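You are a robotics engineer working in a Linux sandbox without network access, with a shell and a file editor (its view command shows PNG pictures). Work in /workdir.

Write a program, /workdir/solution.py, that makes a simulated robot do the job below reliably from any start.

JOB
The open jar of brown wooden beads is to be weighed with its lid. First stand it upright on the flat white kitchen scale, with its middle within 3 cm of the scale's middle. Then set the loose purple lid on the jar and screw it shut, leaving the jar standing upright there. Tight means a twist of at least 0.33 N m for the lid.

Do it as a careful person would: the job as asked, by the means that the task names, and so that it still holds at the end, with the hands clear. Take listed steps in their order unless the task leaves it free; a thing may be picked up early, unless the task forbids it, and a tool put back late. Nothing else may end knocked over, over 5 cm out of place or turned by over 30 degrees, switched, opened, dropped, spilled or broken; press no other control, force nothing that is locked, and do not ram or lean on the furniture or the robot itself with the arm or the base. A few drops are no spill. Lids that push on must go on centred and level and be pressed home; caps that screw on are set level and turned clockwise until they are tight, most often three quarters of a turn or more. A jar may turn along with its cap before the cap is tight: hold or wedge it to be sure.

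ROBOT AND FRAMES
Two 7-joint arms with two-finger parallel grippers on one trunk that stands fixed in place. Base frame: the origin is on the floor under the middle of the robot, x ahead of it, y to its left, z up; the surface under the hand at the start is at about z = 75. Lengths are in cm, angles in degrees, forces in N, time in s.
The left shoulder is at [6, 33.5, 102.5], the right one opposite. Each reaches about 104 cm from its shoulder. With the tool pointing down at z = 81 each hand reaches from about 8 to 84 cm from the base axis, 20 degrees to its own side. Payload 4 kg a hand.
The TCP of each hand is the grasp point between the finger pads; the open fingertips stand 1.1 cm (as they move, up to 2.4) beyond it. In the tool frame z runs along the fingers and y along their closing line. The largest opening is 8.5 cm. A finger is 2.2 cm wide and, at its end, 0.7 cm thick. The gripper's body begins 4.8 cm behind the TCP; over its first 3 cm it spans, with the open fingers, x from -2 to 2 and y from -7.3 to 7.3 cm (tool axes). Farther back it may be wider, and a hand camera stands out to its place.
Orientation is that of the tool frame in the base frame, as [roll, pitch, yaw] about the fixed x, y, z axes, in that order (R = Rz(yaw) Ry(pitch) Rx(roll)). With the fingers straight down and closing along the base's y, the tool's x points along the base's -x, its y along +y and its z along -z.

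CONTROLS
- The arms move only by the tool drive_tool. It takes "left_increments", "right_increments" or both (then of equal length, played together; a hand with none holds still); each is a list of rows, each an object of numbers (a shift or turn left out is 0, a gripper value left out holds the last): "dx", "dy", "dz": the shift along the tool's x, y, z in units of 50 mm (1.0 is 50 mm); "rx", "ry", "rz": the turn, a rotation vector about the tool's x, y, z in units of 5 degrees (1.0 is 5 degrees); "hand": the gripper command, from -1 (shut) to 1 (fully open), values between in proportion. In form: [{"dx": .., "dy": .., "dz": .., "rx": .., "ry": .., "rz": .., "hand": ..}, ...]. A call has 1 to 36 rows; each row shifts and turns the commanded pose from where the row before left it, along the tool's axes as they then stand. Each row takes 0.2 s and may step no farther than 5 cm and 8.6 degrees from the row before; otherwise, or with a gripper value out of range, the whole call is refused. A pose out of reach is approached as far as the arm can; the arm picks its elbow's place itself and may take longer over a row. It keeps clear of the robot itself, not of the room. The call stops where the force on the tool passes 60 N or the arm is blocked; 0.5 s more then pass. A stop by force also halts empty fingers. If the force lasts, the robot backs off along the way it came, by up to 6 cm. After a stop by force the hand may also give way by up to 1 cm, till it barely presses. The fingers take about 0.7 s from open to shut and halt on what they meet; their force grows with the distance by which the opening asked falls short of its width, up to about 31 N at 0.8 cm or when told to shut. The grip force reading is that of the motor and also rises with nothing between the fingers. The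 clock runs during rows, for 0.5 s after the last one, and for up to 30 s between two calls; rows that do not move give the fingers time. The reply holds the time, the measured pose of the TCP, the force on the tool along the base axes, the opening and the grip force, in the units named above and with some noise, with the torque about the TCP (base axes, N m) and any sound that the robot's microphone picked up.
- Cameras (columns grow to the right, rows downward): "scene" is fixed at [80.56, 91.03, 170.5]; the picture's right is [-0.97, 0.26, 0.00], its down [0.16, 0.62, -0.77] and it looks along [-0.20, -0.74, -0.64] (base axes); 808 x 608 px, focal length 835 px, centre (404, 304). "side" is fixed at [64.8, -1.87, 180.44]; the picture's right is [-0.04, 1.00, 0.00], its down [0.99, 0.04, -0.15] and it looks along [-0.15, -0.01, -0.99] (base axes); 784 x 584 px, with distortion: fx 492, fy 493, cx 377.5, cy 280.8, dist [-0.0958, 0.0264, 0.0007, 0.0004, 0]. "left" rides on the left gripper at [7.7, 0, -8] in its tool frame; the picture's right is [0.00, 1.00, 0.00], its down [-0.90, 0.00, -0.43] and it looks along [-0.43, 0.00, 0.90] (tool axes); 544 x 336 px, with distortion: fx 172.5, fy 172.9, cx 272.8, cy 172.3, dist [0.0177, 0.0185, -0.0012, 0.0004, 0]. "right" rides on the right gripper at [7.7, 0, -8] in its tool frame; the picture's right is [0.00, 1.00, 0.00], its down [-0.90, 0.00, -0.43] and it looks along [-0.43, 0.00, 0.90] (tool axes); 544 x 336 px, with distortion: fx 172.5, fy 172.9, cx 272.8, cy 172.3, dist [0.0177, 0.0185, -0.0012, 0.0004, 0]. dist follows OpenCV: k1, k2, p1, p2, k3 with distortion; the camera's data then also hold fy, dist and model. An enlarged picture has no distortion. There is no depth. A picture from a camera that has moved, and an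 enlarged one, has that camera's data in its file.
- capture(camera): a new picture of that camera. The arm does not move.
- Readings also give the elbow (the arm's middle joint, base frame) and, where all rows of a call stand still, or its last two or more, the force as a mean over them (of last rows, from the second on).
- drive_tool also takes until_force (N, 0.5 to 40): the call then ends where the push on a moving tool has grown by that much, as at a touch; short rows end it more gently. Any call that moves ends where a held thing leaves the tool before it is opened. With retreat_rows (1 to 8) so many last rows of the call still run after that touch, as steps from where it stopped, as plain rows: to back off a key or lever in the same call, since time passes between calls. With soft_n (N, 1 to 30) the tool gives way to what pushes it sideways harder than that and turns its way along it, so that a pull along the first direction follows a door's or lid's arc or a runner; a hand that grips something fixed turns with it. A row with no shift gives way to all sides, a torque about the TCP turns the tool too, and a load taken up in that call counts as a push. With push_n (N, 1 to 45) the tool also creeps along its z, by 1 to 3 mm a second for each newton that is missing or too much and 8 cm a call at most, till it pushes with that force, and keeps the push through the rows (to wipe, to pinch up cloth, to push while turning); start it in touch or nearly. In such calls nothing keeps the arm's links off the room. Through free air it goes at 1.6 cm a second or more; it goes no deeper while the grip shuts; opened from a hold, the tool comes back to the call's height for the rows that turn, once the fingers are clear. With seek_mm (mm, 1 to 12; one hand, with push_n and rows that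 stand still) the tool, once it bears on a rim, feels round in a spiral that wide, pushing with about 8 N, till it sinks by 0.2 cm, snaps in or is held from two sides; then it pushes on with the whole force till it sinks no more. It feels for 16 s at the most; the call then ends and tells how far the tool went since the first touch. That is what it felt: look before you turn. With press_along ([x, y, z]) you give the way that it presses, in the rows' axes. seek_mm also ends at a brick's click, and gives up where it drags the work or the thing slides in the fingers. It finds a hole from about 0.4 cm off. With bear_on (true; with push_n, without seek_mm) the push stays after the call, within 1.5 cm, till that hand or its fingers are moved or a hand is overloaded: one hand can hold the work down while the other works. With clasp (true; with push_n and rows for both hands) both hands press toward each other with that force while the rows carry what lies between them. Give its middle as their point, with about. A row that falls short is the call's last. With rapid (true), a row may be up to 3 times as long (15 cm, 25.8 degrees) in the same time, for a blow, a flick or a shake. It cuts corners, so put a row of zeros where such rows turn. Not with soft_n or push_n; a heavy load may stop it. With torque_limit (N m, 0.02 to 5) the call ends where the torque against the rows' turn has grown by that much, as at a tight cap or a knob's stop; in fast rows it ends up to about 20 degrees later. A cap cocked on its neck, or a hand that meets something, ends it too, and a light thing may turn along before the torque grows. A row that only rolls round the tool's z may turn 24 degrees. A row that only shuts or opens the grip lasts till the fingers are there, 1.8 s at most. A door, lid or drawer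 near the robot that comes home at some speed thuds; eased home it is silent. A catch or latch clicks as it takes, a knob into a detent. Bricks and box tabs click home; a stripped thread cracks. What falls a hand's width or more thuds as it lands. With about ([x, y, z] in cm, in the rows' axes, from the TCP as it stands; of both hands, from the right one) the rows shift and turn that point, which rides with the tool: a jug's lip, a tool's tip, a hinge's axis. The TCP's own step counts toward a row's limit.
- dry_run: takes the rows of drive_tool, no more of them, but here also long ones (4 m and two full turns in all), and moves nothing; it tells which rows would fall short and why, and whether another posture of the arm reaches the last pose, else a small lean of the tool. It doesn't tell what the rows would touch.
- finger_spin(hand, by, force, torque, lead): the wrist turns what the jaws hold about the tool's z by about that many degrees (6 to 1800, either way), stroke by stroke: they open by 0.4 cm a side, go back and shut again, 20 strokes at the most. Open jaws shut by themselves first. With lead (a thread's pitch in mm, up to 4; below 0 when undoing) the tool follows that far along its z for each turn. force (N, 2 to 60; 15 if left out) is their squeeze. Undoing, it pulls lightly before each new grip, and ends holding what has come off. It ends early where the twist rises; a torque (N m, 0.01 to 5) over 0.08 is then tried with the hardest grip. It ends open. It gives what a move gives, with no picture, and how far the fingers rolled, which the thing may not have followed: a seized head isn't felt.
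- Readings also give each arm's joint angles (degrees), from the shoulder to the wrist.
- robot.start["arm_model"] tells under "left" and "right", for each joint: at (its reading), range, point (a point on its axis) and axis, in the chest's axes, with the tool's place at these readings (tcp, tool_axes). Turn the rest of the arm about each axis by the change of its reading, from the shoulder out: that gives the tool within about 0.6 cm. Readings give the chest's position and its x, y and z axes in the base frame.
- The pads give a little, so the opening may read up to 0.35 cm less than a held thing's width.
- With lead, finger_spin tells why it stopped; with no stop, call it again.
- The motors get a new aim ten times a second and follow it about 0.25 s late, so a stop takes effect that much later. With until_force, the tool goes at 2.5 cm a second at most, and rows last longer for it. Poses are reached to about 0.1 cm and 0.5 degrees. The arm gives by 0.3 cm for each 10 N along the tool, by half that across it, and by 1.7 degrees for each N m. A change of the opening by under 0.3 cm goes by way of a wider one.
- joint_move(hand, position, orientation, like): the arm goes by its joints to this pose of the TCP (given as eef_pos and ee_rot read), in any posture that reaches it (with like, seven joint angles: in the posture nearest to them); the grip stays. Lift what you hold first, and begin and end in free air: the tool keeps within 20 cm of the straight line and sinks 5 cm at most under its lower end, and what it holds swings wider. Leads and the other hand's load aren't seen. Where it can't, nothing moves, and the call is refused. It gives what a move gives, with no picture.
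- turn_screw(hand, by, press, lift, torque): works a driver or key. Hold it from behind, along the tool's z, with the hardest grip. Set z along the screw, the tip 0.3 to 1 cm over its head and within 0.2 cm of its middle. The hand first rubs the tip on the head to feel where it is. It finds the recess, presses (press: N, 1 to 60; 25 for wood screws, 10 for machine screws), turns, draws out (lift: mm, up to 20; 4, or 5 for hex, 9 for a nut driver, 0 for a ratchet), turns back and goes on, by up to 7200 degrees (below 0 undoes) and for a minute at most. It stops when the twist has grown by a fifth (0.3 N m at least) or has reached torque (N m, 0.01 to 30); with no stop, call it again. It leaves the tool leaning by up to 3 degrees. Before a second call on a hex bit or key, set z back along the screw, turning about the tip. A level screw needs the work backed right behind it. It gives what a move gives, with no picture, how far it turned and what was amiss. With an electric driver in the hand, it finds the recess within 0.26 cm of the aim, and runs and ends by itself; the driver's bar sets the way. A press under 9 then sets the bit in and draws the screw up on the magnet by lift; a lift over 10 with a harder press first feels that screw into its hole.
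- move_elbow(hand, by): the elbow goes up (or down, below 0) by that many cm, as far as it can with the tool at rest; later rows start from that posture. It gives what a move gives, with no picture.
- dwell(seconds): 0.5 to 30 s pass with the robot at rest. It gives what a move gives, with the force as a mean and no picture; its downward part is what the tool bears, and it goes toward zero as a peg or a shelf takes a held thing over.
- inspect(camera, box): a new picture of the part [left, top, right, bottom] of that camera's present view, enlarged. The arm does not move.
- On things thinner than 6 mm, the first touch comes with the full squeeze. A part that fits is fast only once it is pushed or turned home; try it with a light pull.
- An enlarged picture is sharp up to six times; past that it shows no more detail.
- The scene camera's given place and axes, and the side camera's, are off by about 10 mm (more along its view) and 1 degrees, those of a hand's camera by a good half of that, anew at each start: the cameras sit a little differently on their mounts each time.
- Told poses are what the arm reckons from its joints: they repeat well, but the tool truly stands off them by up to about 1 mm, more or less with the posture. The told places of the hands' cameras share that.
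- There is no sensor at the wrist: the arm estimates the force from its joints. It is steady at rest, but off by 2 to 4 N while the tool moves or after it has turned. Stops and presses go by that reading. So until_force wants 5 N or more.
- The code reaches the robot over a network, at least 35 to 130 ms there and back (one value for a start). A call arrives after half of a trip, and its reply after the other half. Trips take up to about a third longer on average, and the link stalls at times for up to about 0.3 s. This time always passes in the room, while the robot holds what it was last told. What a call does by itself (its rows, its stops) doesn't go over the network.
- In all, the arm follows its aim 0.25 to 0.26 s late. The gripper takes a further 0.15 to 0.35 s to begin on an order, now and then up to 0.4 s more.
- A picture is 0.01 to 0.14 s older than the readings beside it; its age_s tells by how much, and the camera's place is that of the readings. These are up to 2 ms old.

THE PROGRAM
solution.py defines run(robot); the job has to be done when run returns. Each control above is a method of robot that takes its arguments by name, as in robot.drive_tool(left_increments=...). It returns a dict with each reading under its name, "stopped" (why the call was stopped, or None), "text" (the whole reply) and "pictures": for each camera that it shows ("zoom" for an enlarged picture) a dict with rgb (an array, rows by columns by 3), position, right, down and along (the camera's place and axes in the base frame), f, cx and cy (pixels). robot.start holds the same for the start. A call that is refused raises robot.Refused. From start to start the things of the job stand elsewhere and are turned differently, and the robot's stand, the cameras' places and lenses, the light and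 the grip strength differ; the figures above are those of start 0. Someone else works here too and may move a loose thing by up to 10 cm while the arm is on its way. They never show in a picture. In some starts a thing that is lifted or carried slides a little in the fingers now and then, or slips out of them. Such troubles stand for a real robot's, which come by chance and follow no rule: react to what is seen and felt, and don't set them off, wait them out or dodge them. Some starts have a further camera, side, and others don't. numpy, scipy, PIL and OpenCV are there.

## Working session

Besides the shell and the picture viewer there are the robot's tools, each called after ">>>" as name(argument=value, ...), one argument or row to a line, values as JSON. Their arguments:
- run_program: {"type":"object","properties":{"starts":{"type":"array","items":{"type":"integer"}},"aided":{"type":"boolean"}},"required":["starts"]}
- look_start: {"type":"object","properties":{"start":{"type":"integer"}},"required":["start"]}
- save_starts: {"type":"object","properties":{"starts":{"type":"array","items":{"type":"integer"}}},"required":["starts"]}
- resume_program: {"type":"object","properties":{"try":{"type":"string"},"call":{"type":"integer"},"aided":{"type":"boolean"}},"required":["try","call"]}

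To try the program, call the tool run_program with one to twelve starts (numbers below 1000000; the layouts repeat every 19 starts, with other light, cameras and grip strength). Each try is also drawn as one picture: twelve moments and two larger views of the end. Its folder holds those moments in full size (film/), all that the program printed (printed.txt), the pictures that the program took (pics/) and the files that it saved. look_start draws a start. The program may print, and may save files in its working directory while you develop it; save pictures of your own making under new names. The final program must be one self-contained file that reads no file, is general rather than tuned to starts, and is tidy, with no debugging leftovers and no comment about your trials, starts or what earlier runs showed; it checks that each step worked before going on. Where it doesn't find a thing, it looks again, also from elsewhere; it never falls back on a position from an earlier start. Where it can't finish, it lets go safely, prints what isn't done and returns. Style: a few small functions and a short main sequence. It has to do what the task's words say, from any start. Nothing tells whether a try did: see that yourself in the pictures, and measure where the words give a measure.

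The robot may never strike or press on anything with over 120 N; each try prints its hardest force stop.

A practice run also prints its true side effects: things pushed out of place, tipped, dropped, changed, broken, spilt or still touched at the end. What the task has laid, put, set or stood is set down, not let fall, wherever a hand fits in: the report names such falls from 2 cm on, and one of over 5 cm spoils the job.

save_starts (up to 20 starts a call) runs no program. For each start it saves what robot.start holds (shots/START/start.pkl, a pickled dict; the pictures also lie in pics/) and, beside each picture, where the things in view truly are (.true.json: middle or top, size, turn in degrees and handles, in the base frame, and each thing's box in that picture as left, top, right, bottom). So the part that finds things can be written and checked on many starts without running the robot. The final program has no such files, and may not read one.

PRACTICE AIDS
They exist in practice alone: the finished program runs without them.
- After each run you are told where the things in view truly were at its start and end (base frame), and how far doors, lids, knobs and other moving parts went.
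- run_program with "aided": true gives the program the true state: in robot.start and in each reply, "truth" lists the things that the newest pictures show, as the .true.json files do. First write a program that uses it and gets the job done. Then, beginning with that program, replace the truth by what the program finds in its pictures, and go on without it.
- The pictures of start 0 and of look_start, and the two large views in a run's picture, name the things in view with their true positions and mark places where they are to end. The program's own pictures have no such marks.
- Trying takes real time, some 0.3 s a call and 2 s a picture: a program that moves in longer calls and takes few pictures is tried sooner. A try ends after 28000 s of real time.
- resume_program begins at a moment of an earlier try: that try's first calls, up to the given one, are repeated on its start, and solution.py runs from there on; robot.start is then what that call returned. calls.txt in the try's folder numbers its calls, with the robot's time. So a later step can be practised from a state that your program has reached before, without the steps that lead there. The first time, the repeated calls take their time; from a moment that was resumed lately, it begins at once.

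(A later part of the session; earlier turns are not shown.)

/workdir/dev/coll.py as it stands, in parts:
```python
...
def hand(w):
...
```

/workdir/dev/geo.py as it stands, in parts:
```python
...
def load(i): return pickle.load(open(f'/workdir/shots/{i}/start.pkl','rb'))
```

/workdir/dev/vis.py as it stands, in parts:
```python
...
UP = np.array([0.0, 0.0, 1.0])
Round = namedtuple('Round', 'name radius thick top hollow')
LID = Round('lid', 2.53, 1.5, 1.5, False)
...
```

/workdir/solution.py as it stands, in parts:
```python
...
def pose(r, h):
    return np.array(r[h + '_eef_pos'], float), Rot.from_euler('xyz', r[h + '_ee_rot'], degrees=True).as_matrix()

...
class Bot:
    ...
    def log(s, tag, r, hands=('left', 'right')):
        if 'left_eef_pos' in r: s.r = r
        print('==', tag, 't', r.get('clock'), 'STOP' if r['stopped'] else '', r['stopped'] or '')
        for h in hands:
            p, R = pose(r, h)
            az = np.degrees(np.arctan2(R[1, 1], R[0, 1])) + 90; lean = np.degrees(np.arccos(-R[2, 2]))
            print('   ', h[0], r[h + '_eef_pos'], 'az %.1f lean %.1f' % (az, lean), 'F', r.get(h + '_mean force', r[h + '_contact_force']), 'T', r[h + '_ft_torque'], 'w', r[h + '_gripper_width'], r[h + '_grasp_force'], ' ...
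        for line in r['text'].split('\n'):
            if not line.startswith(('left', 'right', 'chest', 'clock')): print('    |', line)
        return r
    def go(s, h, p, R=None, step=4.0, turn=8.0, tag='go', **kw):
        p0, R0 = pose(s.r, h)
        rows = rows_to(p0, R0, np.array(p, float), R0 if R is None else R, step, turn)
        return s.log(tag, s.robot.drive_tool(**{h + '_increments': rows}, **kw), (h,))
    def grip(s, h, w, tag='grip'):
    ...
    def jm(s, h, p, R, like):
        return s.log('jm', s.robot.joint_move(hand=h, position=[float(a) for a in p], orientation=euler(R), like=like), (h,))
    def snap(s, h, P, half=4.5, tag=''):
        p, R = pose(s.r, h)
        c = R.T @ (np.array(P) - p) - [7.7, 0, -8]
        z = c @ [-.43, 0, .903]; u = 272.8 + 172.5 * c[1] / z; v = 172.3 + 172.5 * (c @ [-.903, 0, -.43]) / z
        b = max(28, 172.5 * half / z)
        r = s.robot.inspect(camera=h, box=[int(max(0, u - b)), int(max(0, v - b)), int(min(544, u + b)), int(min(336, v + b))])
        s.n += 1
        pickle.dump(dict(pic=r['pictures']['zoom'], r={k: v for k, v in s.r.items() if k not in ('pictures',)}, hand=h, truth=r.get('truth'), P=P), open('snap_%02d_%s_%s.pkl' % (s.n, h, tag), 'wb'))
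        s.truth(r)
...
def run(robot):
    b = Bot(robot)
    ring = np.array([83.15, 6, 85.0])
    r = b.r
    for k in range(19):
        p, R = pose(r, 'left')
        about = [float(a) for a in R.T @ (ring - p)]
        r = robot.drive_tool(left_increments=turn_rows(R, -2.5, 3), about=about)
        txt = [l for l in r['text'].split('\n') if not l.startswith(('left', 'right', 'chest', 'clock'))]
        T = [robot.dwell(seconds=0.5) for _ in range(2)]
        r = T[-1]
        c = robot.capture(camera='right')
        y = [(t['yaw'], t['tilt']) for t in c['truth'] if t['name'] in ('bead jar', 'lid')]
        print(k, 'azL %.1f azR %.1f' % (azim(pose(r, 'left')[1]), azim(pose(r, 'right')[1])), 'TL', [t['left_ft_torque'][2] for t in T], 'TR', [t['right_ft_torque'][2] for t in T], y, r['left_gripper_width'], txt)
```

```bash
cd /workdir; cat > dev/main.py <<'E'
"""Stand the open bead jar on the kitchen scale, then screw its lid on.

The right hand carries and steadies the jar; the left hand watches the scale and works the lid.
Lengths are in cm, angles in degrees and twists in N m, all in the base frame unless named otherwise.
"""
from collections import namedtuple

import cv2
import numpy as np
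from scipy.optimize import least_squares
from scipy.spatial.transform import Rotation

Picture = namedtuple('Picture', 'rgb position frame focal middle bend')
Round = namedtuple('Round', 'name radius thick top hollow')
Seen = namedtuple('Seen', 'centre axis quality picture')
Grip = namedtuple('Grip', 'centre axis')
Scale = namedtuple('Scale', 'centre yaw score')

UP = np.array([0.0, 0.0, 1.0])
TABLE_Z = 75.0
BENCH = np.array([[15.0, -70.0], [110.0, 50.0]])
CELL = 0.25

# A round thing is placed by the middle of its upper face. The clear jar is known by its purple neck ring.
LID = Round('lid', radius=2.53, thick=1.5, top=1.5, hollow=False)
JAR = Round('jar', radius=2.53, thick=0.12, top=7.87, hollow=True)
RIM_OVER_RING, SEAT_OVER_RING = 1.43, 0.58
SCALE_HALF, SCALE_THICK = np.array([11.0, 8.5]), 1.8

OPEN = 8.5
WRIST_TO_TCP, LONGEST_STRETCH, SHORTEST_STRETCH = 31.0, 71.5, 36.0
SHOULDERS = {'left': np.array([6.0, 33.5, 102.5]), 'right': np.array([6.0, -33.5, 102.5])}
POSTURES = {'left': [10, 10, 0, 100, 0, 30, 0], 'right': [-20, 45, 0, 120, 110, -80, 0]}
JAR_AZIMUTH, CARRY_LEAN, HOLD_LEAN = 65, 65, 80
LID_AZIMUTH, LID_LEAN = -22, 35
LOOKOUTS = ((50, 22, 106), (42, 5, 110), (62, 5, 110), (45, 38, 108))
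GIVE_PER_TWIST = 1.7


class Setback(Exception):
    """A step did not work out."""


# ---------------------------------------------------------------- geometry

def heading(azimuth):
    return np.array([np.cos(np.radians(azimuth)), np.sin(np.radians(azimuth)), 0.0])


def hand_axes(azimuth, lean):
    """Tool axes with the fingers toward azimuth, lean off straight down, and the camera uppermost."""
    z = heading(azimuth) * np.sin(np.radians(lean)) - UP * np.cos(np.radians(lean))
    y = heading(azimuth - 90)
    return np.column_stack([np.cross(y, z), y, z])


def apart(a, b):
    """Level distance between two points."""
    return np.linalg.norm(a[:2] - b[:2])


def tilt(axis):
    return np.degrees(np.arccos(min(axis[2], 1.0)))


def around(point, half):
    return point[:2] + np.array([[-half], [half]])


def spokes(count):
    angles = np.arange(count) * 2 * np.pi / count
    return np.column_stack([np.cos(angles), np.sin(angles)])


def off_scale(scale, point):
    """How far a point lies outside the scale's outline; below 0 inside it."""
    local = [(point - scale.centre) @ heading(scale.yaw + turn) for turn in (0, 90)]
    return max(np.abs(local) - SCALE_HALF)


# ---------------------------------------------------------------- pictures

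def as_picture(data):
    frame = np.column_stack([data['right'], data['down'], data['along']])
    return Picture(data['rgb'], np.array(data['position']), frame, np.array([data['f'], data.get('fy', data['f'])]),
                   np.array([data['cx'], data['cy']]), data.get('dist', (0, 0))[:2])


def remounted(picture, error):
    """The picture with its camera shifted by error[:3] and turned by error[3:], in its own axes."""
    return picture._replace(position=picture.position + picture.frame @ error[:3],
                            frame=picture.frame @ Rotation.from_rotvec(error[3:]).as_matrix())


def project(picture, points):
    local = (points - picture.position) @ picture.frame
    flat = local[..., :2] / np.maximum(local[..., 2:], 1e-3)
    square = np.minimum((flat ** 2).sum(-1, keepdims=True), 4.0)
    return picture.middle + picture.focal * flat * (1 + picture.bend[0] * square + picture.bend[1] * square ** 2)


def pixels_per_cm(picture, point):
    return picture.focal[0] / max((point - picture.position) @ picture.frame[:, 2], 1.0)


def sample(image, pixels):
    pixels = np.clip(pixels, -1e4, 1e4).astype(np.float32)
    return cv2.remap(image, pixels[..., 0], pixels[..., 1], cv2.INTER_LINEAR, borderValue=np.nan)


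def plan_view(picture, image, height, area):
    """The image as it lies on a level plane, with the place of each cell."""
    xs, ys = (np.arange(low, high, CELL) for low, high in area.T)
    places = np.stack(np.meshgrid(xs, ys, [height], indexing='ij'), -1)[:, :, 0]
    return places, sample(image, project(picture, places))


def shifted(plan, offset):
    move = np.float32([[1, 0, -offset[1] / CELL], [0, 1, -offset[0] / CELL]])
    return cv2.warpAffine(plan, move, plan.shape[::-1], borderValue=np.nan)


def purple(picture):
    rgb = cv2.GaussianBlur(picture.rgb.astype(np.float32), (0, 0), 0.8)
    return (rgb[..., 2] - rgb[..., 1]) / (rgb.mean(-1) + 40)


def spot_round(picture, shape, height, area, count):
    """The likeliest places of a purple disc or ring at that height."""
    places, plan = plan_view(picture, purple(picture), height - shape.thick / 2, area)
    contrast = []
    for way in spokes(16):
        if shape.hollow:
            band = np.maximum.reduce([shifted(plan, way * radius) for radius in (2.15, 2.4, 2.65)])
            contrast.append(band - np.maximum(shifted(plan, way * 1.3), shifted(plan, way * 3.5)))
        else:
            contrast.append(np.minimum(plan, shifted(plan, way * 1.7)) - shifted(plan, way * 4.0))
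    score = np.sort(np.nan_to_num(contrast), axis=0)[2:9].mean(0)
    found = []
    while len(found) < count and score.max() > 0.02:
        best = places[np.unravel_index(score.argmax(), score.shape)]
        found.append(np.array([*best[:2], height]))
        score[np.linalg.norm(places - best, axis=-1) < 4] = 0
    return found


def silhouette(picture, shape, place, normals):
    """The outermost pixel along each normal, for a shape at place = (centre, tilt about x and y)."""
    rim = np.column_stack([spokes(120) * shape.radius, np.zeros(120)])
    body = Rotation.from_rotvec([*place[3:], 0]).apply(np.vstack([rim, rim - shape.thick * UP]))
    pixels = project(picture, place[:3] + body)
    return pixels[np.argmax(normals @ pixels.T, axis=1)]


def fit_round(picture, shape, centre, free_tilt):
    """Fit the shape to the purple outline; quality is the share of the outline that agrees."""
    tint, normals, zoom = purple(picture), spokes(90), pixels_per_cm(picture, centre)
    place = np.array([*centre, 0.0, 0.0])
    for reach in (0.7, 0.35, 0.2, 0.2):
        steps = np.arange(-reach * zoom - 2, reach * zoom + 2, 0.5)
        outline = silhouette(picture, shape, place, normals)
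        profile = sample(tint, outline[:, None] + steps[:, None] * normals[:, None])
        fall = np.nan_to_num(profile[:, :-6] - profile[:, 6:])
        near_peak = np.abs(np.arange(fall.shape[1]) - fall.argmax(1)[:, None]) <= 4
        weight = np.maximum(fall, 0) ** 2 * near_peak + 1e-12
        edge = (outline * normals).sum(1) + weight @ steps[3:-3] / weight.sum(1)
        clear = fall.max(1) > 0.04

        def misfit(trial):
            gaps = ((silhouette(picture, shape, trial, normals) * normals).sum(1) - edge) / zoom
            return np.r_[gaps * clear, trial[3:] * (0.05 if free_tilt else 50)]

        place = least_squares(misfit, place, loss='cauchy', f_scale=reach / 8, max_nfev=40).x
    quality = np.mean(clear & (np.abs(misfit(place)[:-2]) < 0.03 + 0.7 / zoom))
    return Seen(place[:3], Rotation.from_rotvec([*place[3:], 0]).apply(UP), quality, picture)


def spot_scale(picture, area):
    """The best match for a rectangle of the scale's size that is whiter than its surroundings."""
    blue = cv2.GaussianBlur(picture.rgb[..., 2].astype(np.float32), (0, 0), 0.7)
    places, plan = plan_view(picture, np.log(blue + 20), TABLE_Z + SCALE_THICK, area)
    matches = []
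    for yaw in range(0, 180, 3):
        sides = []
        for side in range(4):
            normal, tangent = heading(yaw + 90 * side), heading(yaw + 90 * side + 90)
            out, half = np.roll(SCALE_HALF, side)
            step = np.clip(np.nan_to_num(shifted(plan, -0.6 * normal) - shifted(plan, 0.6 * normal)) / 0.15, -1, 1)
            sides.append(np.mean([shifted(step, normal * out + tangent * along)
                                  for along in np.linspace(2 - half, half - 2, 7)], 0))
        sides = np.nan_to_num(sides)
        score = cv2.GaussianBlur(0.75 * sides.mean(0) + 0.25 * sides.min(0), (0, 0), 1.5)
        matches.append(Scale(places[np.unravel_index(score.argmax(), score.shape)], yaw, score.max()))
    return max(matches, key=lambda match: match.score)


# ---------------------------------------------------------------- the robot

class Camera:
    """A camera, with its present view and the mounting error that has been measured for it."""

    def __init__(self, robot, name):
        self.robot, self.name = robot, name
        self.view = as_picture(robot.start['pictures'][name])
        self.error = np.zeros(6)

    def capture(self):
        return remounted(as_picture(self.robot.capture(camera=self.name)['pictures'][self.name]), self.error)

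    def look(self, shape, guess, sinks=(0,), free_tilt=False):
        """Measure a round thing near guess, or that much lower, in an enlarged picture; None if it isn't there."""
        middle, half = project(self.view, guess), max(24, 5 * pixels_per_cm(self.view, guess))
        size = np.array(self.view.rgb.shape[1::-1])
        if np.any(middle < 0) or np.any(middle > size):
            return None
        box = np.clip([middle - half, middle + half], 0, size).astype(int).ravel().tolist()
        reply = self.robot.inspect(camera=self.name, box=box)
        picture = remounted(as_picture(reply['pictures']['zoom']), self.error)
        fits = [fit_round(picture, shape, centre, free_tilt) for sink in sinks
                for centre in spot_round(picture, shape, guess[2] - sink, around(guess, 8), 1)]
        trace_look(self, shape, guess, fits, reply, picture)  # DEBUG
        fits = [fit for fit in fits if fit.quality > 0.5 and -2.5 < guess[2] - fit.centre[2] < max(sinks) + 2.5]
        return max(fits, key=lambda fit: fit.quality, default=None)


class Hand:
    """An arm with its gripper and camera, as of the latest reading."""

    def __init__(self, robot, side):
        self.robot, self.side, self.camera = robot, side, Camera(robot, side)
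        self.read(robot.start)
        view = self.camera.view
        self.mount = (view.position - self.position) @ self.axes, self.axes.T @ view.frame

    def read(self, reply):
        self.position = np.array(reply[self.side + '_eef_pos'])
        self.axes = Rotation.from_euler('xyz', reply[self.side + '_ee_rot'], degrees=True).as_matrix()
        self.azimuth = np.degrees(np.arctan2(self.axes[0, 1], -self.axes[1, 1]))
        self.width = reply[self.side + '_gripper_width']

    def follow(self, reply):
        self.read(reply)
        self.camera.view = self.camera.view._replace(position=self.position + self.axes @ self.mount[0],
                                                     frame=self.axes @ self.mount[1])
        trace_move(self, reply)  # DEBUG
        return reply

    def drive(self, rows, **options):
        return self.follow(self.robot.drive_tool(**{self.side + '_increments': rows}, **options))

    def glide(self, position, axes, step, turn, **options):
        """One straight call from the present pose to the given one, in rows of at most step cm and turn degrees."""
        spin = Rotation.from_matrix(self.axes.T @ axes).as_rotvec(degrees=True)
        shift = (position - self.position) @ self.axes
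        count = int(np.clip(np.ceil(max(np.linalg.norm(shift) / step, np.linalg.norm(spin) / turn)), 1, 35))
        rows = []
        for row in range(count):
            along = Rotation.from_rotvec(-spin * row / count, degrees=True).apply(shift)
            rows.append(dict(zip(('dx', 'dy', 'dz', 'rx', 'ry', 'rz'), (np.r_[along, spin] / count / 5).tolist())))
        return self.drive(rows + [{'dx': 0.0}], **options)

    def move(self, position, axes=None, step=3.0, within=0.4):
        """Go through free air to a pose, and correct until it is met."""
        axes = self.axes if axes is None else axes
        for _ in range(4):
            stopped = self.glide(position, axes, step, 7.0)['stopped']
            miss = np.linalg.norm(position - self.position)
            if stopped or miss < within:
                break
        if stopped or miss > 1.0:
            raise Setback(f'the {self.side} hand did not get to its place: {stopped or "out of reach"}')

    def swing(self, position, axes):
        """Go by the joints into the posture that this hand works in."""
        angles = Rotation.from_matrix(axes).as_euler('xyz', degrees=True)
        self.follow(self.robot.joint_move(hand=self.side, position=list(map(float, position)),
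                                          orientation=angles.tolist(), like=POSTURES[self.side]))

    def lower(self, depth, step=0.15):
        """Sink by up to depth, ending at a touch; tells whether it touched."""
        return bool(self.glide(self.position - depth * UP, self.axes, step, 1.0, until_force=5)['stopped'])

    def grip(self, width):
        self.drive([{'hand': 2 * width / OPEN - 1}])

    def stretch(self, position, axes):
        """How far the wrist would be from the shoulder in that pose."""
        return np.linalg.norm(position - WRIST_TO_TCP * axes[:, 2] - SHOULDERS[self.side])

    def held(self, seen):
        """A thing's place and axis in the tool frame."""
        return Grip((seen.centre - self.position) @ self.axes, seen.axis @ self.axes)

    def place_of(self, grip):
        return self.position + self.axes @ grip.centre


def upright_pose(grip, centre, axes):
    """The pose nearest to axes that holds the gripped thing upright at centre."""
    axes = Rotation.from_rotvec(np.cross(axes @ grip.axis, UP)).as_matrix() @ axes
    return centre - axes @ grip.centre, axes


class Cell:
    """The two hands and all cameras."""

    def __init__(self, robot):
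        self.left, self.right = Hand(robot, 'left'), Hand(robot, 'right')
        self.fixed = [Camera(robot, name) for name in ('side', 'scene') if name in robot.start['pictures']]

    def views(self, hand):
        """Pictures to search in: the hand's own, the other cameras', then the left hand's from elsewhere."""
        other = self.left if hand is self.right else self.right
        for camera in (hand.camera, other.camera, *self.fixed):
            yield camera, camera.capture()
        for lookout in LOOKOUTS:
            self.left.swing(lookout, hand_axes(LID_AZIMUTH, LID_LEAN))
            yield self.left.camera, self.left.camera.capture()

    def find(self, hand, shape):
        """The centre of the jar's ring or the lid, wherever on the table or the scale it stands."""
        height = TABLE_Z + SCALE_THICK / 2 + shape.top
        for camera, picture in self.views(hand):
            for guess in spot_round(picture, shape, height, BENCH, 3):
                seen = camera.look(shape, guess)
                if seen and seen.quality > 0.7:
                    return seen.centre
        raise Setback(f'the {shape.name} is nowhere to be seen')

    def find_scale(self, last=None):
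        if last:
            scale = spot_scale(self.left.camera.capture(), around(last.centre, 26))
            trace('scale near', scale)  # DEBUG
            if scale.score > 0.62 or (scale.score > 0.4 and apart(scale.centre, last.centre) < 1.5):
                return scale
        for _, picture in self.views(self.left):
            scale = spot_scale(picture, BENCH)
            trace('scale', scale)  # DEBUG
            if scale.score > 0.62:
                return scale
        raise Setback('the scale is nowhere to be seen')

    def close_in(self, hand, shape, centre, path):
        """Follow the poses path(centre) to a thing, looking at each; back out and aim anew if it has moved."""
        for _ in range(5):
            passed = []
            for stage in range(len(path(centre))):
                passed.append(path(centre)[stage])
                hand.move(*passed[-1], step=1.5 if stage else 3.0)
                seen = hand.camera.look(shape, centre)
                if not seen or apart(seen.centre, centre) > (1.2 if stage else 3.0):
                    break
                centre = seen.centre
            else:
                return centre
            print(f'The {shape.name} is not where it was; looking again.')
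            for pose in passed[-2::-1]:
                hand.move(*pose)
            centre = self.find(hand, shape)
        raise Setback(f'the {shape.name} could not be approached')


# ---------------------------------------------------------------- the jar

def jar_path(right, jar, lean, height):
    """Poses from above and behind the jar to a grip at that height on its side, with the arm not too folded."""
    for azimuth in range(JAR_AZIMUTH, 130, 5):
        axes = hand_axes(azimuth, lean)
        grasp = jar + (height - JAR.top) * UP - 0.7 * axes[:, 2]
        path = [grasp - 12 * heading(azimuth) + 12 * UP, grasp - 7 * axes[:, 2], grasp]
        if min(right.stretch(position, axes) for position in path) > SHORTEST_STRETCH:
            break
    return [(position, axes) for position in path]


def standing(jar, scale):
    """The ring's centre at the height that it has on the table or the scale."""
    return np.array([*jar[:2], TABLE_Z + JAR.top + SCALE_THICK * (off_scale(scale, jar) < 0)])


def grasp_jar(cell, jar, scale, lean, height):
    right = cell.right
    jar = cell.close_in(right, JAR, jar, lambda centre: jar_path(right, standing(centre, scale), lean, height))
    right.grip(0)
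    seen = right.camera.look(JAR, jar, free_tilt=True)
    if not seen or not 5.5 < right.width < 6.4:
        raise Setback('the jar is not in the hand')
    return seen


def carry_jar(right, grip, goal, table_height):
    """Carry the jar upright to goal in short legs, following any slide in the fingers."""
    start = right.place_of(grip)
    for stop in np.linspace(start, goal, 2 + int(np.linalg.norm(goal - start) / 4))[1:]:
        _, axes = jar_path(right, stop, CARRY_LEAN, 4.0)[-1]
        right.move(*upright_pose(grip, stop, axes), step=1.2)
        seen = right.camera.look(JAR, stop, sinks=(0, 1.5, 3), free_tilt=True)
        if not seen or right.width < 4.0 or seen.centre[2] < table_height + 0.5:
            raise Setback('the jar slipped down in the fingers')
        grip = right.held(seen)
    return grip


def watch_scale(cell, scale):
    cell.left.move(scale.centre + [-19, 9, 28], hand_axes(LID_AZIMUTH, LID_LEAN))
    return cell.find_scale(scale)


def stand_jar(cell):
    """Carry the jar low over the table to the middle of the scale and set it down there."""
    left, right = cell.left, cell.right
    jar, scale = cell.find(right, JAR), cell.find_scale()
    left.swing(LOOKOUTS[0], hand_axes(LID_AZIMUTH, LID_LEAN))
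    scale = watch_scale(cell, scale)
    position, axes = jar_path(right, standing(jar, scale), CARRY_LEAN, 4.0)[0]
    right.swing(position + 8 * UP, axes)
    seen = grasp_jar(cell, jar, scale, CARRY_LEAN, 4.0)
    table_height = seen.centre[2] - SCALE_THICK * (off_scale(scale, seen.centre) < 0)
    height = table_height + SCALE_THICK + 1.0
    grip = carry_jar(right, right.held(seen), np.array([*seen.centre[:2], height]), table_height)
    for _ in range(6):
        scale, jar = cell.find_scale(scale), right.place_of(grip)
        seen = left.camera.look(JAR, jar) if apart(jar, scale.centre) < 18 else None
        way = scale.centre - (seen.centre if seen else jar)
        if np.linalg.norm(way[:2]) < 0.7:
            break
        way -= 16 * heading(JAR_AZIMUTH) * (np.linalg.norm(way[:2]) > 19)
        grip = carry_jar(right, grip, np.array([*(jar + way)[:2], height]), table_height)
    if not right.lower(right.place_of(grip)[2] - table_height - SCALE_THICK + 1.0):
        raise Setback('the jar did not come to rest on the scale')
    jar = right.place_of(grip)
    back_off(right)
    seen, scale = left.camera.look(JAR, jar), cell.find_scale(scale)
    if not seen or apart(seen.centre, scale.centre) > 2.2:
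        raise Setback('the jar does not stand in the middle of the scale')
    print(f'The jar stands {apart(seen.centre, scale.centre):.1f} cm from the middle of the scale.')
    return seen.centre, scale


def back_off(right):
    right.grip(OPEN)
    right.move(right.position - 8 * right.axes[:, 2], step=1.5)
    right.move(right.position - 10 * heading(right.azimuth) + 8 * UP)


# ---------------------------------------------------------------- the lid

def last_azimuth(left, position):
    """How far clockwise the left hand can turn at that place."""
    reachable = [azimuth for azimuth in range(LID_AZIMUTH, -72, -2)
                 if left.stretch(position, hand_axes(azimuth, LID_LEAN)) < LONGEST_STRETCH]
    if len(reachable) < 6:
        raise Setback('the jar is too far away for the left hand')
    return reachable[-1]


def calibrate(left, jar):
    """Measure how the left camera sits on its mount, from several views of the standing jar."""
    last = last_azimuth(left, jar + 6 * UP)
    views = ((LID_AZIMUTH, LID_LEAN, 7, 16), (LID_AZIMUTH, 55, 5, 6), (last, LID_LEAN, 1, 6),
             ((LID_AZIMUTH + last) / 2, LID_LEAN, 1, 6), (LID_AZIMUTH, LID_LEAN, 1, 6), (LID_AZIMUTH, LID_LEAN, 8, 6))
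    left.camera.error, sightings = np.zeros(6), []
    for azimuth, lean, back, up in views:
        left.move(jar - back * heading(azimuth) + up * UP, hand_axes(azimuth, lean))
        seen = left.camera.look(JAR, jar)
        if not seen:
            raise Setback('the jar went out of sight')
        sightings.append((seen.picture, (seen.centre - seen.picture.position) @ seen.picture.frame))

    def misfit(unknown):
        pictures = [(remounted(picture, unknown[:6]), local) for picture, local in sightings]
        gaps = [picture.position + picture.frame @ local - unknown[6:] for picture, local in pictures]
        return np.r_[np.ravel(gaps), 0.1 * unknown[:3], 5 * unknown[3:6]]

    solved = least_squares(misfit, np.r_[np.zeros(6), jar])
    trace('calibration', solved.x[:3], np.degrees(solved.x[3:6]), solved.x[6:], solved.fun[:-6])  # DEBUG
    if np.abs(solved.fun[:-6]).max() > 0.25:
        raise Setback('the views of the jar do not agree')
    left.camera.error = solved.x[:6]
    return solved.x[6:]


def lid_pose(lid, azimuth):
    """The pose in which the shut fingers' lowest corners stand just over the lid's lower edge."""
    axes = hand_axes(azimuth, LID_LEAN)
    return lid - (LID.thick - 0.2) * UP - 0.2 * heading(azimuth) - axes @ [-1.1, 0, 2.14], axes


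def lid_path(lid, scale):
    """Poses straight down to the lid, turned so that the fingers keep clear of the scale."""
    def room(azimuth):
        return min(2.0, *(off_scale(scale, lid + side * heading(azimuth + 90)) for side in (-4.5, 4.5)))

    position, axes = lid_pose(lid, max(range(LID_AZIMUTH, -100, -12), key=room))
    return [(position + up * UP, axes) for up in (14, 6, 1.8)]


def pick_lid(cell, scale):
    left = cell.left
    left.grip(7.0)
    left.move(left.position + max(0, TABLE_Z + 20 - left.position[2]) * UP)
    lid = cell.close_in(left, LID, cell.find(left, LID), lambda centre: lid_path(centre, scale))
    position, axes = lid_pose(lid, left.azimuth)
    left.move(position + 1.2 * UP, axes, within=0.15)
    if not left.lower(2.6) or left.position[2] > position[2] + 0.2:
        raise Setback('the fingers did not get down beside the lid')
    trace('touch', left.position - position)  # DEBUG
    left.move(left.position + 0.6 * UP, within=0.1)
    left.grip(0)
    seen = left.camera.look(LID, lid)
    if not seen or not 4.7 < left.width < 5.4:
        raise Setback('the lid is not in the hand')
    return left.held(seen)


def carry_lid(left, grip, goal, within=0.4):
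    """Bring the lid level to goal, and see how it then lies in the fingers."""
    left.move(*upright_pose(grip, goal, hand_axes(LID_AZIMUTH, LID_LEAN)), step=1.2, within=within)
    seen = left.camera.look(LID, left.place_of(grip))
    if not seen or left.width < 4.7:
        raise Setback('the lid slipped out of the fingers')
    return grip._replace(centre=left.held(seen).centre)


def set_lid(cell, grip, jar, scale):
    """Steady the jar with the right hand and lower the lid over its neck; gives the ring's centre."""
    left, right = cell.left, cell.right
    over = (RIM_OVER_RING + LID.thick) * UP
    beside = over + 1.5 * UP - 7.5 * heading(LID_AZIMUTH)
    grip = carry_lid(left, grip, np.array([*left.place_of(grip)[:2], (jar + beside)[2]]))
    grip = carry_lid(left, grip, jar + beside)
    grasp_jar(cell, jar, scale, HOLD_LEAN, 5.0)
    for _ in range(3):
        ring = left.camera.look(JAR, jar)
        if not ring:
            raise Setback('the jar went out of sight')
        jar = ring.centre
        grip = carry_lid(left, grip, jar + over + 0.6 * UP, within=0.05)
        side = right.camera.look(LID, left.place_of(grip), free_tilt=True)  # DEBUG
        trace('before lowering', left.place_of(grip) - jar, side and side.axis)  # DEBUG
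        left.lower(2.2, step=0.1)
        gap = left.place_of(grip)[2] - LID.thick - jar[2]
        trace('gap', gap, left.place_of(grip) - jar)  # DEBUG
        if abs(gap - SEAT_OVER_RING) < 0.4:
            return jar
        print('The lid did not go over the neck; aiming again.')
        grip = carry_lid(left, grip, left.place_of(grip) + 2 * UP)
        grip = carry_lid(left, grip, jar + beside)
    raise Setback('the lid does not go over the neck')


def turn_about(hand, pivot, angle):
    turn = Rotation.from_euler('z', angle, degrees=True).as_matrix()
    return hand.glide(pivot + turn @ (hand.position - pivot), turn @ hand.axes, 1.0, 3.0)


def screw_lid(cell, jar):
    """Turn the lid clockwise stroke by stroke; the twist shows in how far the steadying hand gives."""
    left, right = cell.left, cell.right
    first, last, turned, twist = (left.position, left.axes), last_azimuth(left, left.position), 0.0, 0.0
    for _ in range(30):
        right.follow(right.robot.dwell(seconds=0.5))
        rest = right.azimuth
        while left.azimuth - 4 > last:
            angle = min(8.0 if twist < 0.2 else 2.5, left.azimuth - last)
            reply = turn_about(left, jar, -angle)
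            right.read(reply)
            turned, twist = turned + angle, (rest - right.azimuth) / GIVE_PER_TWIST
            trace('turned %.0f twist %.2f' % (turned, twist), reply['left_ft_torque'][2], reply['right_ft_torque'][2], reply['right_contact_force'])  # DEBUG
            if twist > 0.5:
                print(f'The lid is tight after {turned:.0f} degrees, at {twist:.2f} N m.')
                return
        left.grip(6.3)
        left.move(first[0] - 0.4 * turned / 360 * UP, first[1], within=0.1)
        left.grip(0)
    raise Setback('the lid does not get tight')


def close_jar(cell, jar, scale):
    left, right = cell.left, cell.right
    jar = calibrate(left, jar)
    jar = set_lid(cell, pick_lid(cell, scale), jar, scale)
    screw_lid(cell, jar)
    left.grip(7.0)
    left.move(left.position + 8 * UP, step=1.5)
    back_off(right)
    scale = watch_scale(cell, scale)
    seen = left.camera.look(LID, jar + (0.3 + LID.thick) * UP)
    trace('end', seen and seen.centre - jar, scale)  # DEBUG


def run(robot):
    cell = Cell(robot)
    for _ in range(3):
        try:
            jar, scale = stand_jar(cell)
            break
        except Setback as problem:
            print('Setback:', problem)
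            if cell.right.width < 7:
                cell.right.lower(4.0)
            back_off(cell.right)
    close_jar(cell, jar, scale)
E
cat > dev/trace.py <<'E'


import pickle as _pickle
np.set_printoptions(precision=2, suppress=True, linewidth=200)
_count = [0]
def trace(*a):
    print('   #', *[tuple(np.round(np.asarray(v, float), 2) if not isinstance(v, Picture) else '' for v in x) if isinstance(x, tuple) else x for x in a])
def trace_move(hand, reply):
    s = hand.side
    extra = [l for l in reply['text'].split('\n') if not l.startswith(('left', 'right', 'chest', 'clock'))]
    print('      t%.0f %s' % (reply['clock'], s[0]), hand.position, 'az %.1f lean %.1f' % (hand.azimuth, tilt(-hand.axes[:, 2])), 'w', hand.width, reply[s + '_grasp_force'], 'F', reply[s + '_contact_force'], 'q', [round(a) for a in reply[s + '_joint angles']], reply['stopped'] or '', ' '.join(extra)[:200])
def trace_look(camera, shape, guess, fits, reply, picture):
    _count[0] += 1
    true = [t for t in reply.get('truth') or [] if t['name'] == ('lid' if shape.name == 'lid' else 'bead jar')]
    tc = np.array([*true[0]['centre'][:2], true[0]['foot_top_z'][0] + shape.top]) if true else None
    print('    look%d' % _count[0], camera.name, shape.name, 'guess', guess, '->', ' | '.join('%s q%.2f tilt %.1f' % (f.centre, f.quality, tilt(f.axis)) for f in fits), '' if tc is None else 'TRUE %s tilt %s' % (tc, true[0]['tilt']))
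    _pickle.dump(dict(pic=reply['pictures']['zoom'], error=camera.error, camera=camera.name, shape=tuple(shape), guess=guess, true=tc, fits=[(f.centre, f.axis, f.quality) for f in fits]), open('look_%03d.pkl' % _count[0], 'wb'))
E
cat > dev/build.sh <<'E'
#!/bin/bash
cd /workdir
if [ "$1" = final ]; then grep -v '# DEBUG' dev/main.py > solution.py; else cat dev/main.py dev/trace.py $2 > solution.py; fi
python3 -c "import ast;ast.parse(open('solution.py').read())" && wc -l solution.py
E
chmod +x dev/build.sh; dev/build.sh debug
python3 - <<'E'
import pickle,collections
c=collections.Counter()
for i in range(39):
    s=pickle.load(open(f'/workdir/shots/{i}/start.pkl','rb'))
    for k,p in s['pictures'].items(): c[k,p.get('model'),p['rgb'].shape]+=1
print(c)
E
```

```text
620 solution.py
Counter({('scene', None, (608, 808, 3)): 39, ('right', 'radial', (336, 544, 3)): 39, ('left', 'radial', (336, 544, 3)): 39, ('side', 'radial', (584, 784, 3)): 39})
```

>>> run_program(
  starts=[1],
  aided=true,
)

```text
start 1: the program ran to its end; ended at 217 s after 172 calls; force stops 0; side effects: none; picture: runs/009_start1/film.png
truly, at the start (base frame, cm): bead jar middle [60.5, -21.2, 79.6], turned -60.0 degrees; kitchen scale middle [83.0, 16.0, 75.9], turned -86.0 degrees; lid middle [58.0, 10.0, 75.7], turned -90.0 degrees; left bead box latch middle [71.4, -29.2, 75.6], turned to 70.0 degrees (shut 0.0, open 70.0); right bead box latch middle [67.2, -38.4, 75.6], turned to 70.0 degrees (shut 0.0, open 70.0); winder crank middle [60.3, 34.5, 80.2], turned to 0.0 degrees (shut 0.0, open 360.0); kitchen scale tare button middle [74.8, 9.9, 76.9], slid to -0.0 (shut 0.0, open 0.2); bead box lid middle [75.7, -36.7, 76.1], turned to 184.0 degrees (shut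 0.0, open 184.0); index card middle [73.0, -5.0, 75.1], turned -85.0 degrees
truly, at the end (base frame, cm): bead jar middle [83.7, 15.8, 81.4], turned -61.0 degrees; kitchen scale middle [83.0, 16.0, 75.9], turned -86.0 degrees; index card middle [73.0, -5.0, 75.1], turned -85.0 degrees; kitchen scale tare button middle [74.8, 9.9, 76.9], slid to -0.0 (shut 0.0, open 0.2); rubber stamp middle [88.0, -8.0, 78.9], turned -82.0 degrees; lid middle [83.7, 15.8, 85.7], turned 8.0 degrees; winder crank middle [60.3, 34.5, 80.2], turned to 0.0 degrees (shut 0.0, open 360.0); winder spool middle [70.4, 34.5, 80.7], turned to 0.0 degrees (shut 0.0, open 360.0); glue pot switch middle [99.4, 0.0, 77.0], turned to 12.0 degrees (shut 12.0, open -12.0); left bead box latch middle [71.4, -29.2, 75.6], turned to 70.0 degrees (shut 0.0, open 70.0); glue pot middle [106.0, 0.0, 77.8], turned -90.0 degrees; bead box lid middle [75.7, -36.7, 76.1], turned to 184.0 degrees (shut 0.0, open 184.0); right bead box latch middle [67.2, -38.4, 75.6], turned to 70.0 degrees (shut 0.0, open 70.0); ink pad middle [110.0, -21.0, 75.8], turned -90.0 degrees; elastic cord hank middle [95.2, -37.1, 75.5], turned -90.0 degrees
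truly, parts that move: left bead box latch turns from 0 (shut) to 70 (open) degrees: 70 at the start, 70 to 70 on the way, 70 at the end; right bead box latch turns from 0 (shut) to 70 (open) degrees: 70 at the start, 70 to 70 on the way, 70 at the end; winder crank turns from 0 (shut) to 360 (open) degrees: 0 at the start, 0 to 0 on the way, 0 at the end; kitchen scale tare button slides from 0 (shut) to 2 (open) mm: -0 at the start, -0 to -0 on the way, -0 at the end; bead box lid turns from 0 (shut) to 184 (open) degrees: 184 at the start, 184 to 184 on the way, 184 at the end; winder spool turns from 0 (shut) to 360 (open) degrees: 0 at the start, 0 to 0 on the way, 0 at the end; glue pot switch turns from 12 (shut) to -12 (open) degrees: 12 at the start, 12 to 12 on the way, 12 at the end; desk lamp switch slides from 0 (shut) to 2 (open) mm: -0 at the start, -0 to -0 on the way, -0 at the end
6.35 0.1 F [2.0, 1.4, -1.1] q [4, 54, -11, 64, 2, 28, 12]  
      t195 l [83.32 15.99 87.52] az -22.0 lean 35.0 w 5.08 21.3 F [1.2, 1.3, -0.8] q [4, 54, -11, 64, 2, 28, 12]  
      t196 r [83.22 14.7  81.95] az 64.8 lean 80.0 w 5.95 21.8 F [0.0, 1.0, 0.0] q [19, 85, 6, 41, 66, -52, -52]  
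      t198 l [83.36 16.03 87.52] az -29.6 lean 34.9 w 5.08 21.6 F [1.6, 1.3, 0.1] q [0, 56, -18, 61, 2, 32, 22]  
   # turned 239 twist 0.00 -0.36 0.08 [1.1, 0.6, 1.0]
      t199 l [83.42 16.05 87.52] az -37.6 lean 34.9 w 5.08 21.4 F [1.0, 1.6, -0.1] q [-4, 59, -24, 57, 3, 36, 32]  
   # turned 247 twist 0.12 -0.31 -0.04 [1.1, 0.6, 1.9]
      t200 l [83.53 16.08 87.54] az -45.5 lean 34.8 w 5.08 21.2 F [-0.7, 1.9, 0.3] q [-7, 62, -29, 51, 3, 43, 42]  
   # turned 255 twist 0.36 -0.04 -0.3 [0.4, 0.0, 2.2]
      t201 l [83.54 16.09 87.51] az -48.0 lean 34.8 w 5.08 21.3 F [-0.1, 1.5, 0.6] q [-7, 63, -30, 49, 3, 45, 45]  
   # turned 258 twist 0.42 0.11 -0.42 [0.1, 0.4, 2.3]
      t202 l [83.56 16.08 87.54] az -50.1 lean 34.8 w 5.08 21.6 F [0.4, 2.4, 0.2] q [-8, 64, -31, 47, 3, 48, 47]  
   # turned 260 twist 0.48 0.14 -0.47 [-0.2, -0.1, 2.0]
      t203 l [83.56 16.07 87.51] az -52.4 lean 34.8 w 5.08 21.9 F [1.6, 2.8, 0.2] q [-8, 65, -32, 45, 3, 50, 50]  
   # turned 263 twist 0.48 0.11 -0.67 [-1.8, -0.3, 2.8]
      t204 l [83.64 16.07 87.53] az -54.8 lean 34.7 w 5.08 22.0 F [0.8, 2.9, 0.6] q [-8, 66, -33, 43, 3, 53, 52]  
   # turned 265 twist 0.60 0.13 -0.63 [-0.5, -0.1, 2.0]
The lid is tight after 265 degrees, at 0.60 N m.
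      t206 l [83.52 16.03 87.54] az -55.8 lean 34.7 w 6.95 0.0 F [2.2, 1.6, 2.9] q [-8, 67, -34, 42, 3, 54, 53]  
      t208 l [83.53 16.06 95.58] az -55.8 lean 34.7 w 7.0 0.1 F [1.0, 1.0, 0.0] q [-6, 63, -33, 34, 3, 64, 51]  
      t210 r [83.21 14.7  81.89] az 64.8 lean 80.0 w 8.47 0.1 F [-0.5, -0.4, -0.8] q [19, 85, 6, 41, 66, -52, -52]  
      t212 r [79.87  7.58 83.25] az 64.8 lean 80.0 w 8.47 0.2 F [-0.5, 1.1, -0.1] q [14, 77, 4, 60, 65, -60, -41]  
      t214 r [75.66 -1.46 91.3 ] az 64.8 lean 79.9 w 8.47 0.0 F [-0.4, 0.4, -1.0] q [7, 63, 5, 79, 70, -68, -38]  
      t216 l [ 63.77  24.28 104.66] az -21.9 lean 35.3 w 6.95 0.1 F [0.1, 0.2, 0.0] q [-15, 19, -24, 96, -3, 32, 19]  
   # scale near (array([83.  , 15.75, 76.8 ]), np.float64(3.0), np.float64(0.92))
    look47 left lid guess [83.61 15.68 86.34] -> [83.73 15.43 87.57] q0.32 tilt 0.0 TRUE [83.7 15.8 86.5] tilt 0
   # end None (array([83.  , 15.75, 76.8 ]), np.float64(3.0), np.float64(0.92))
```

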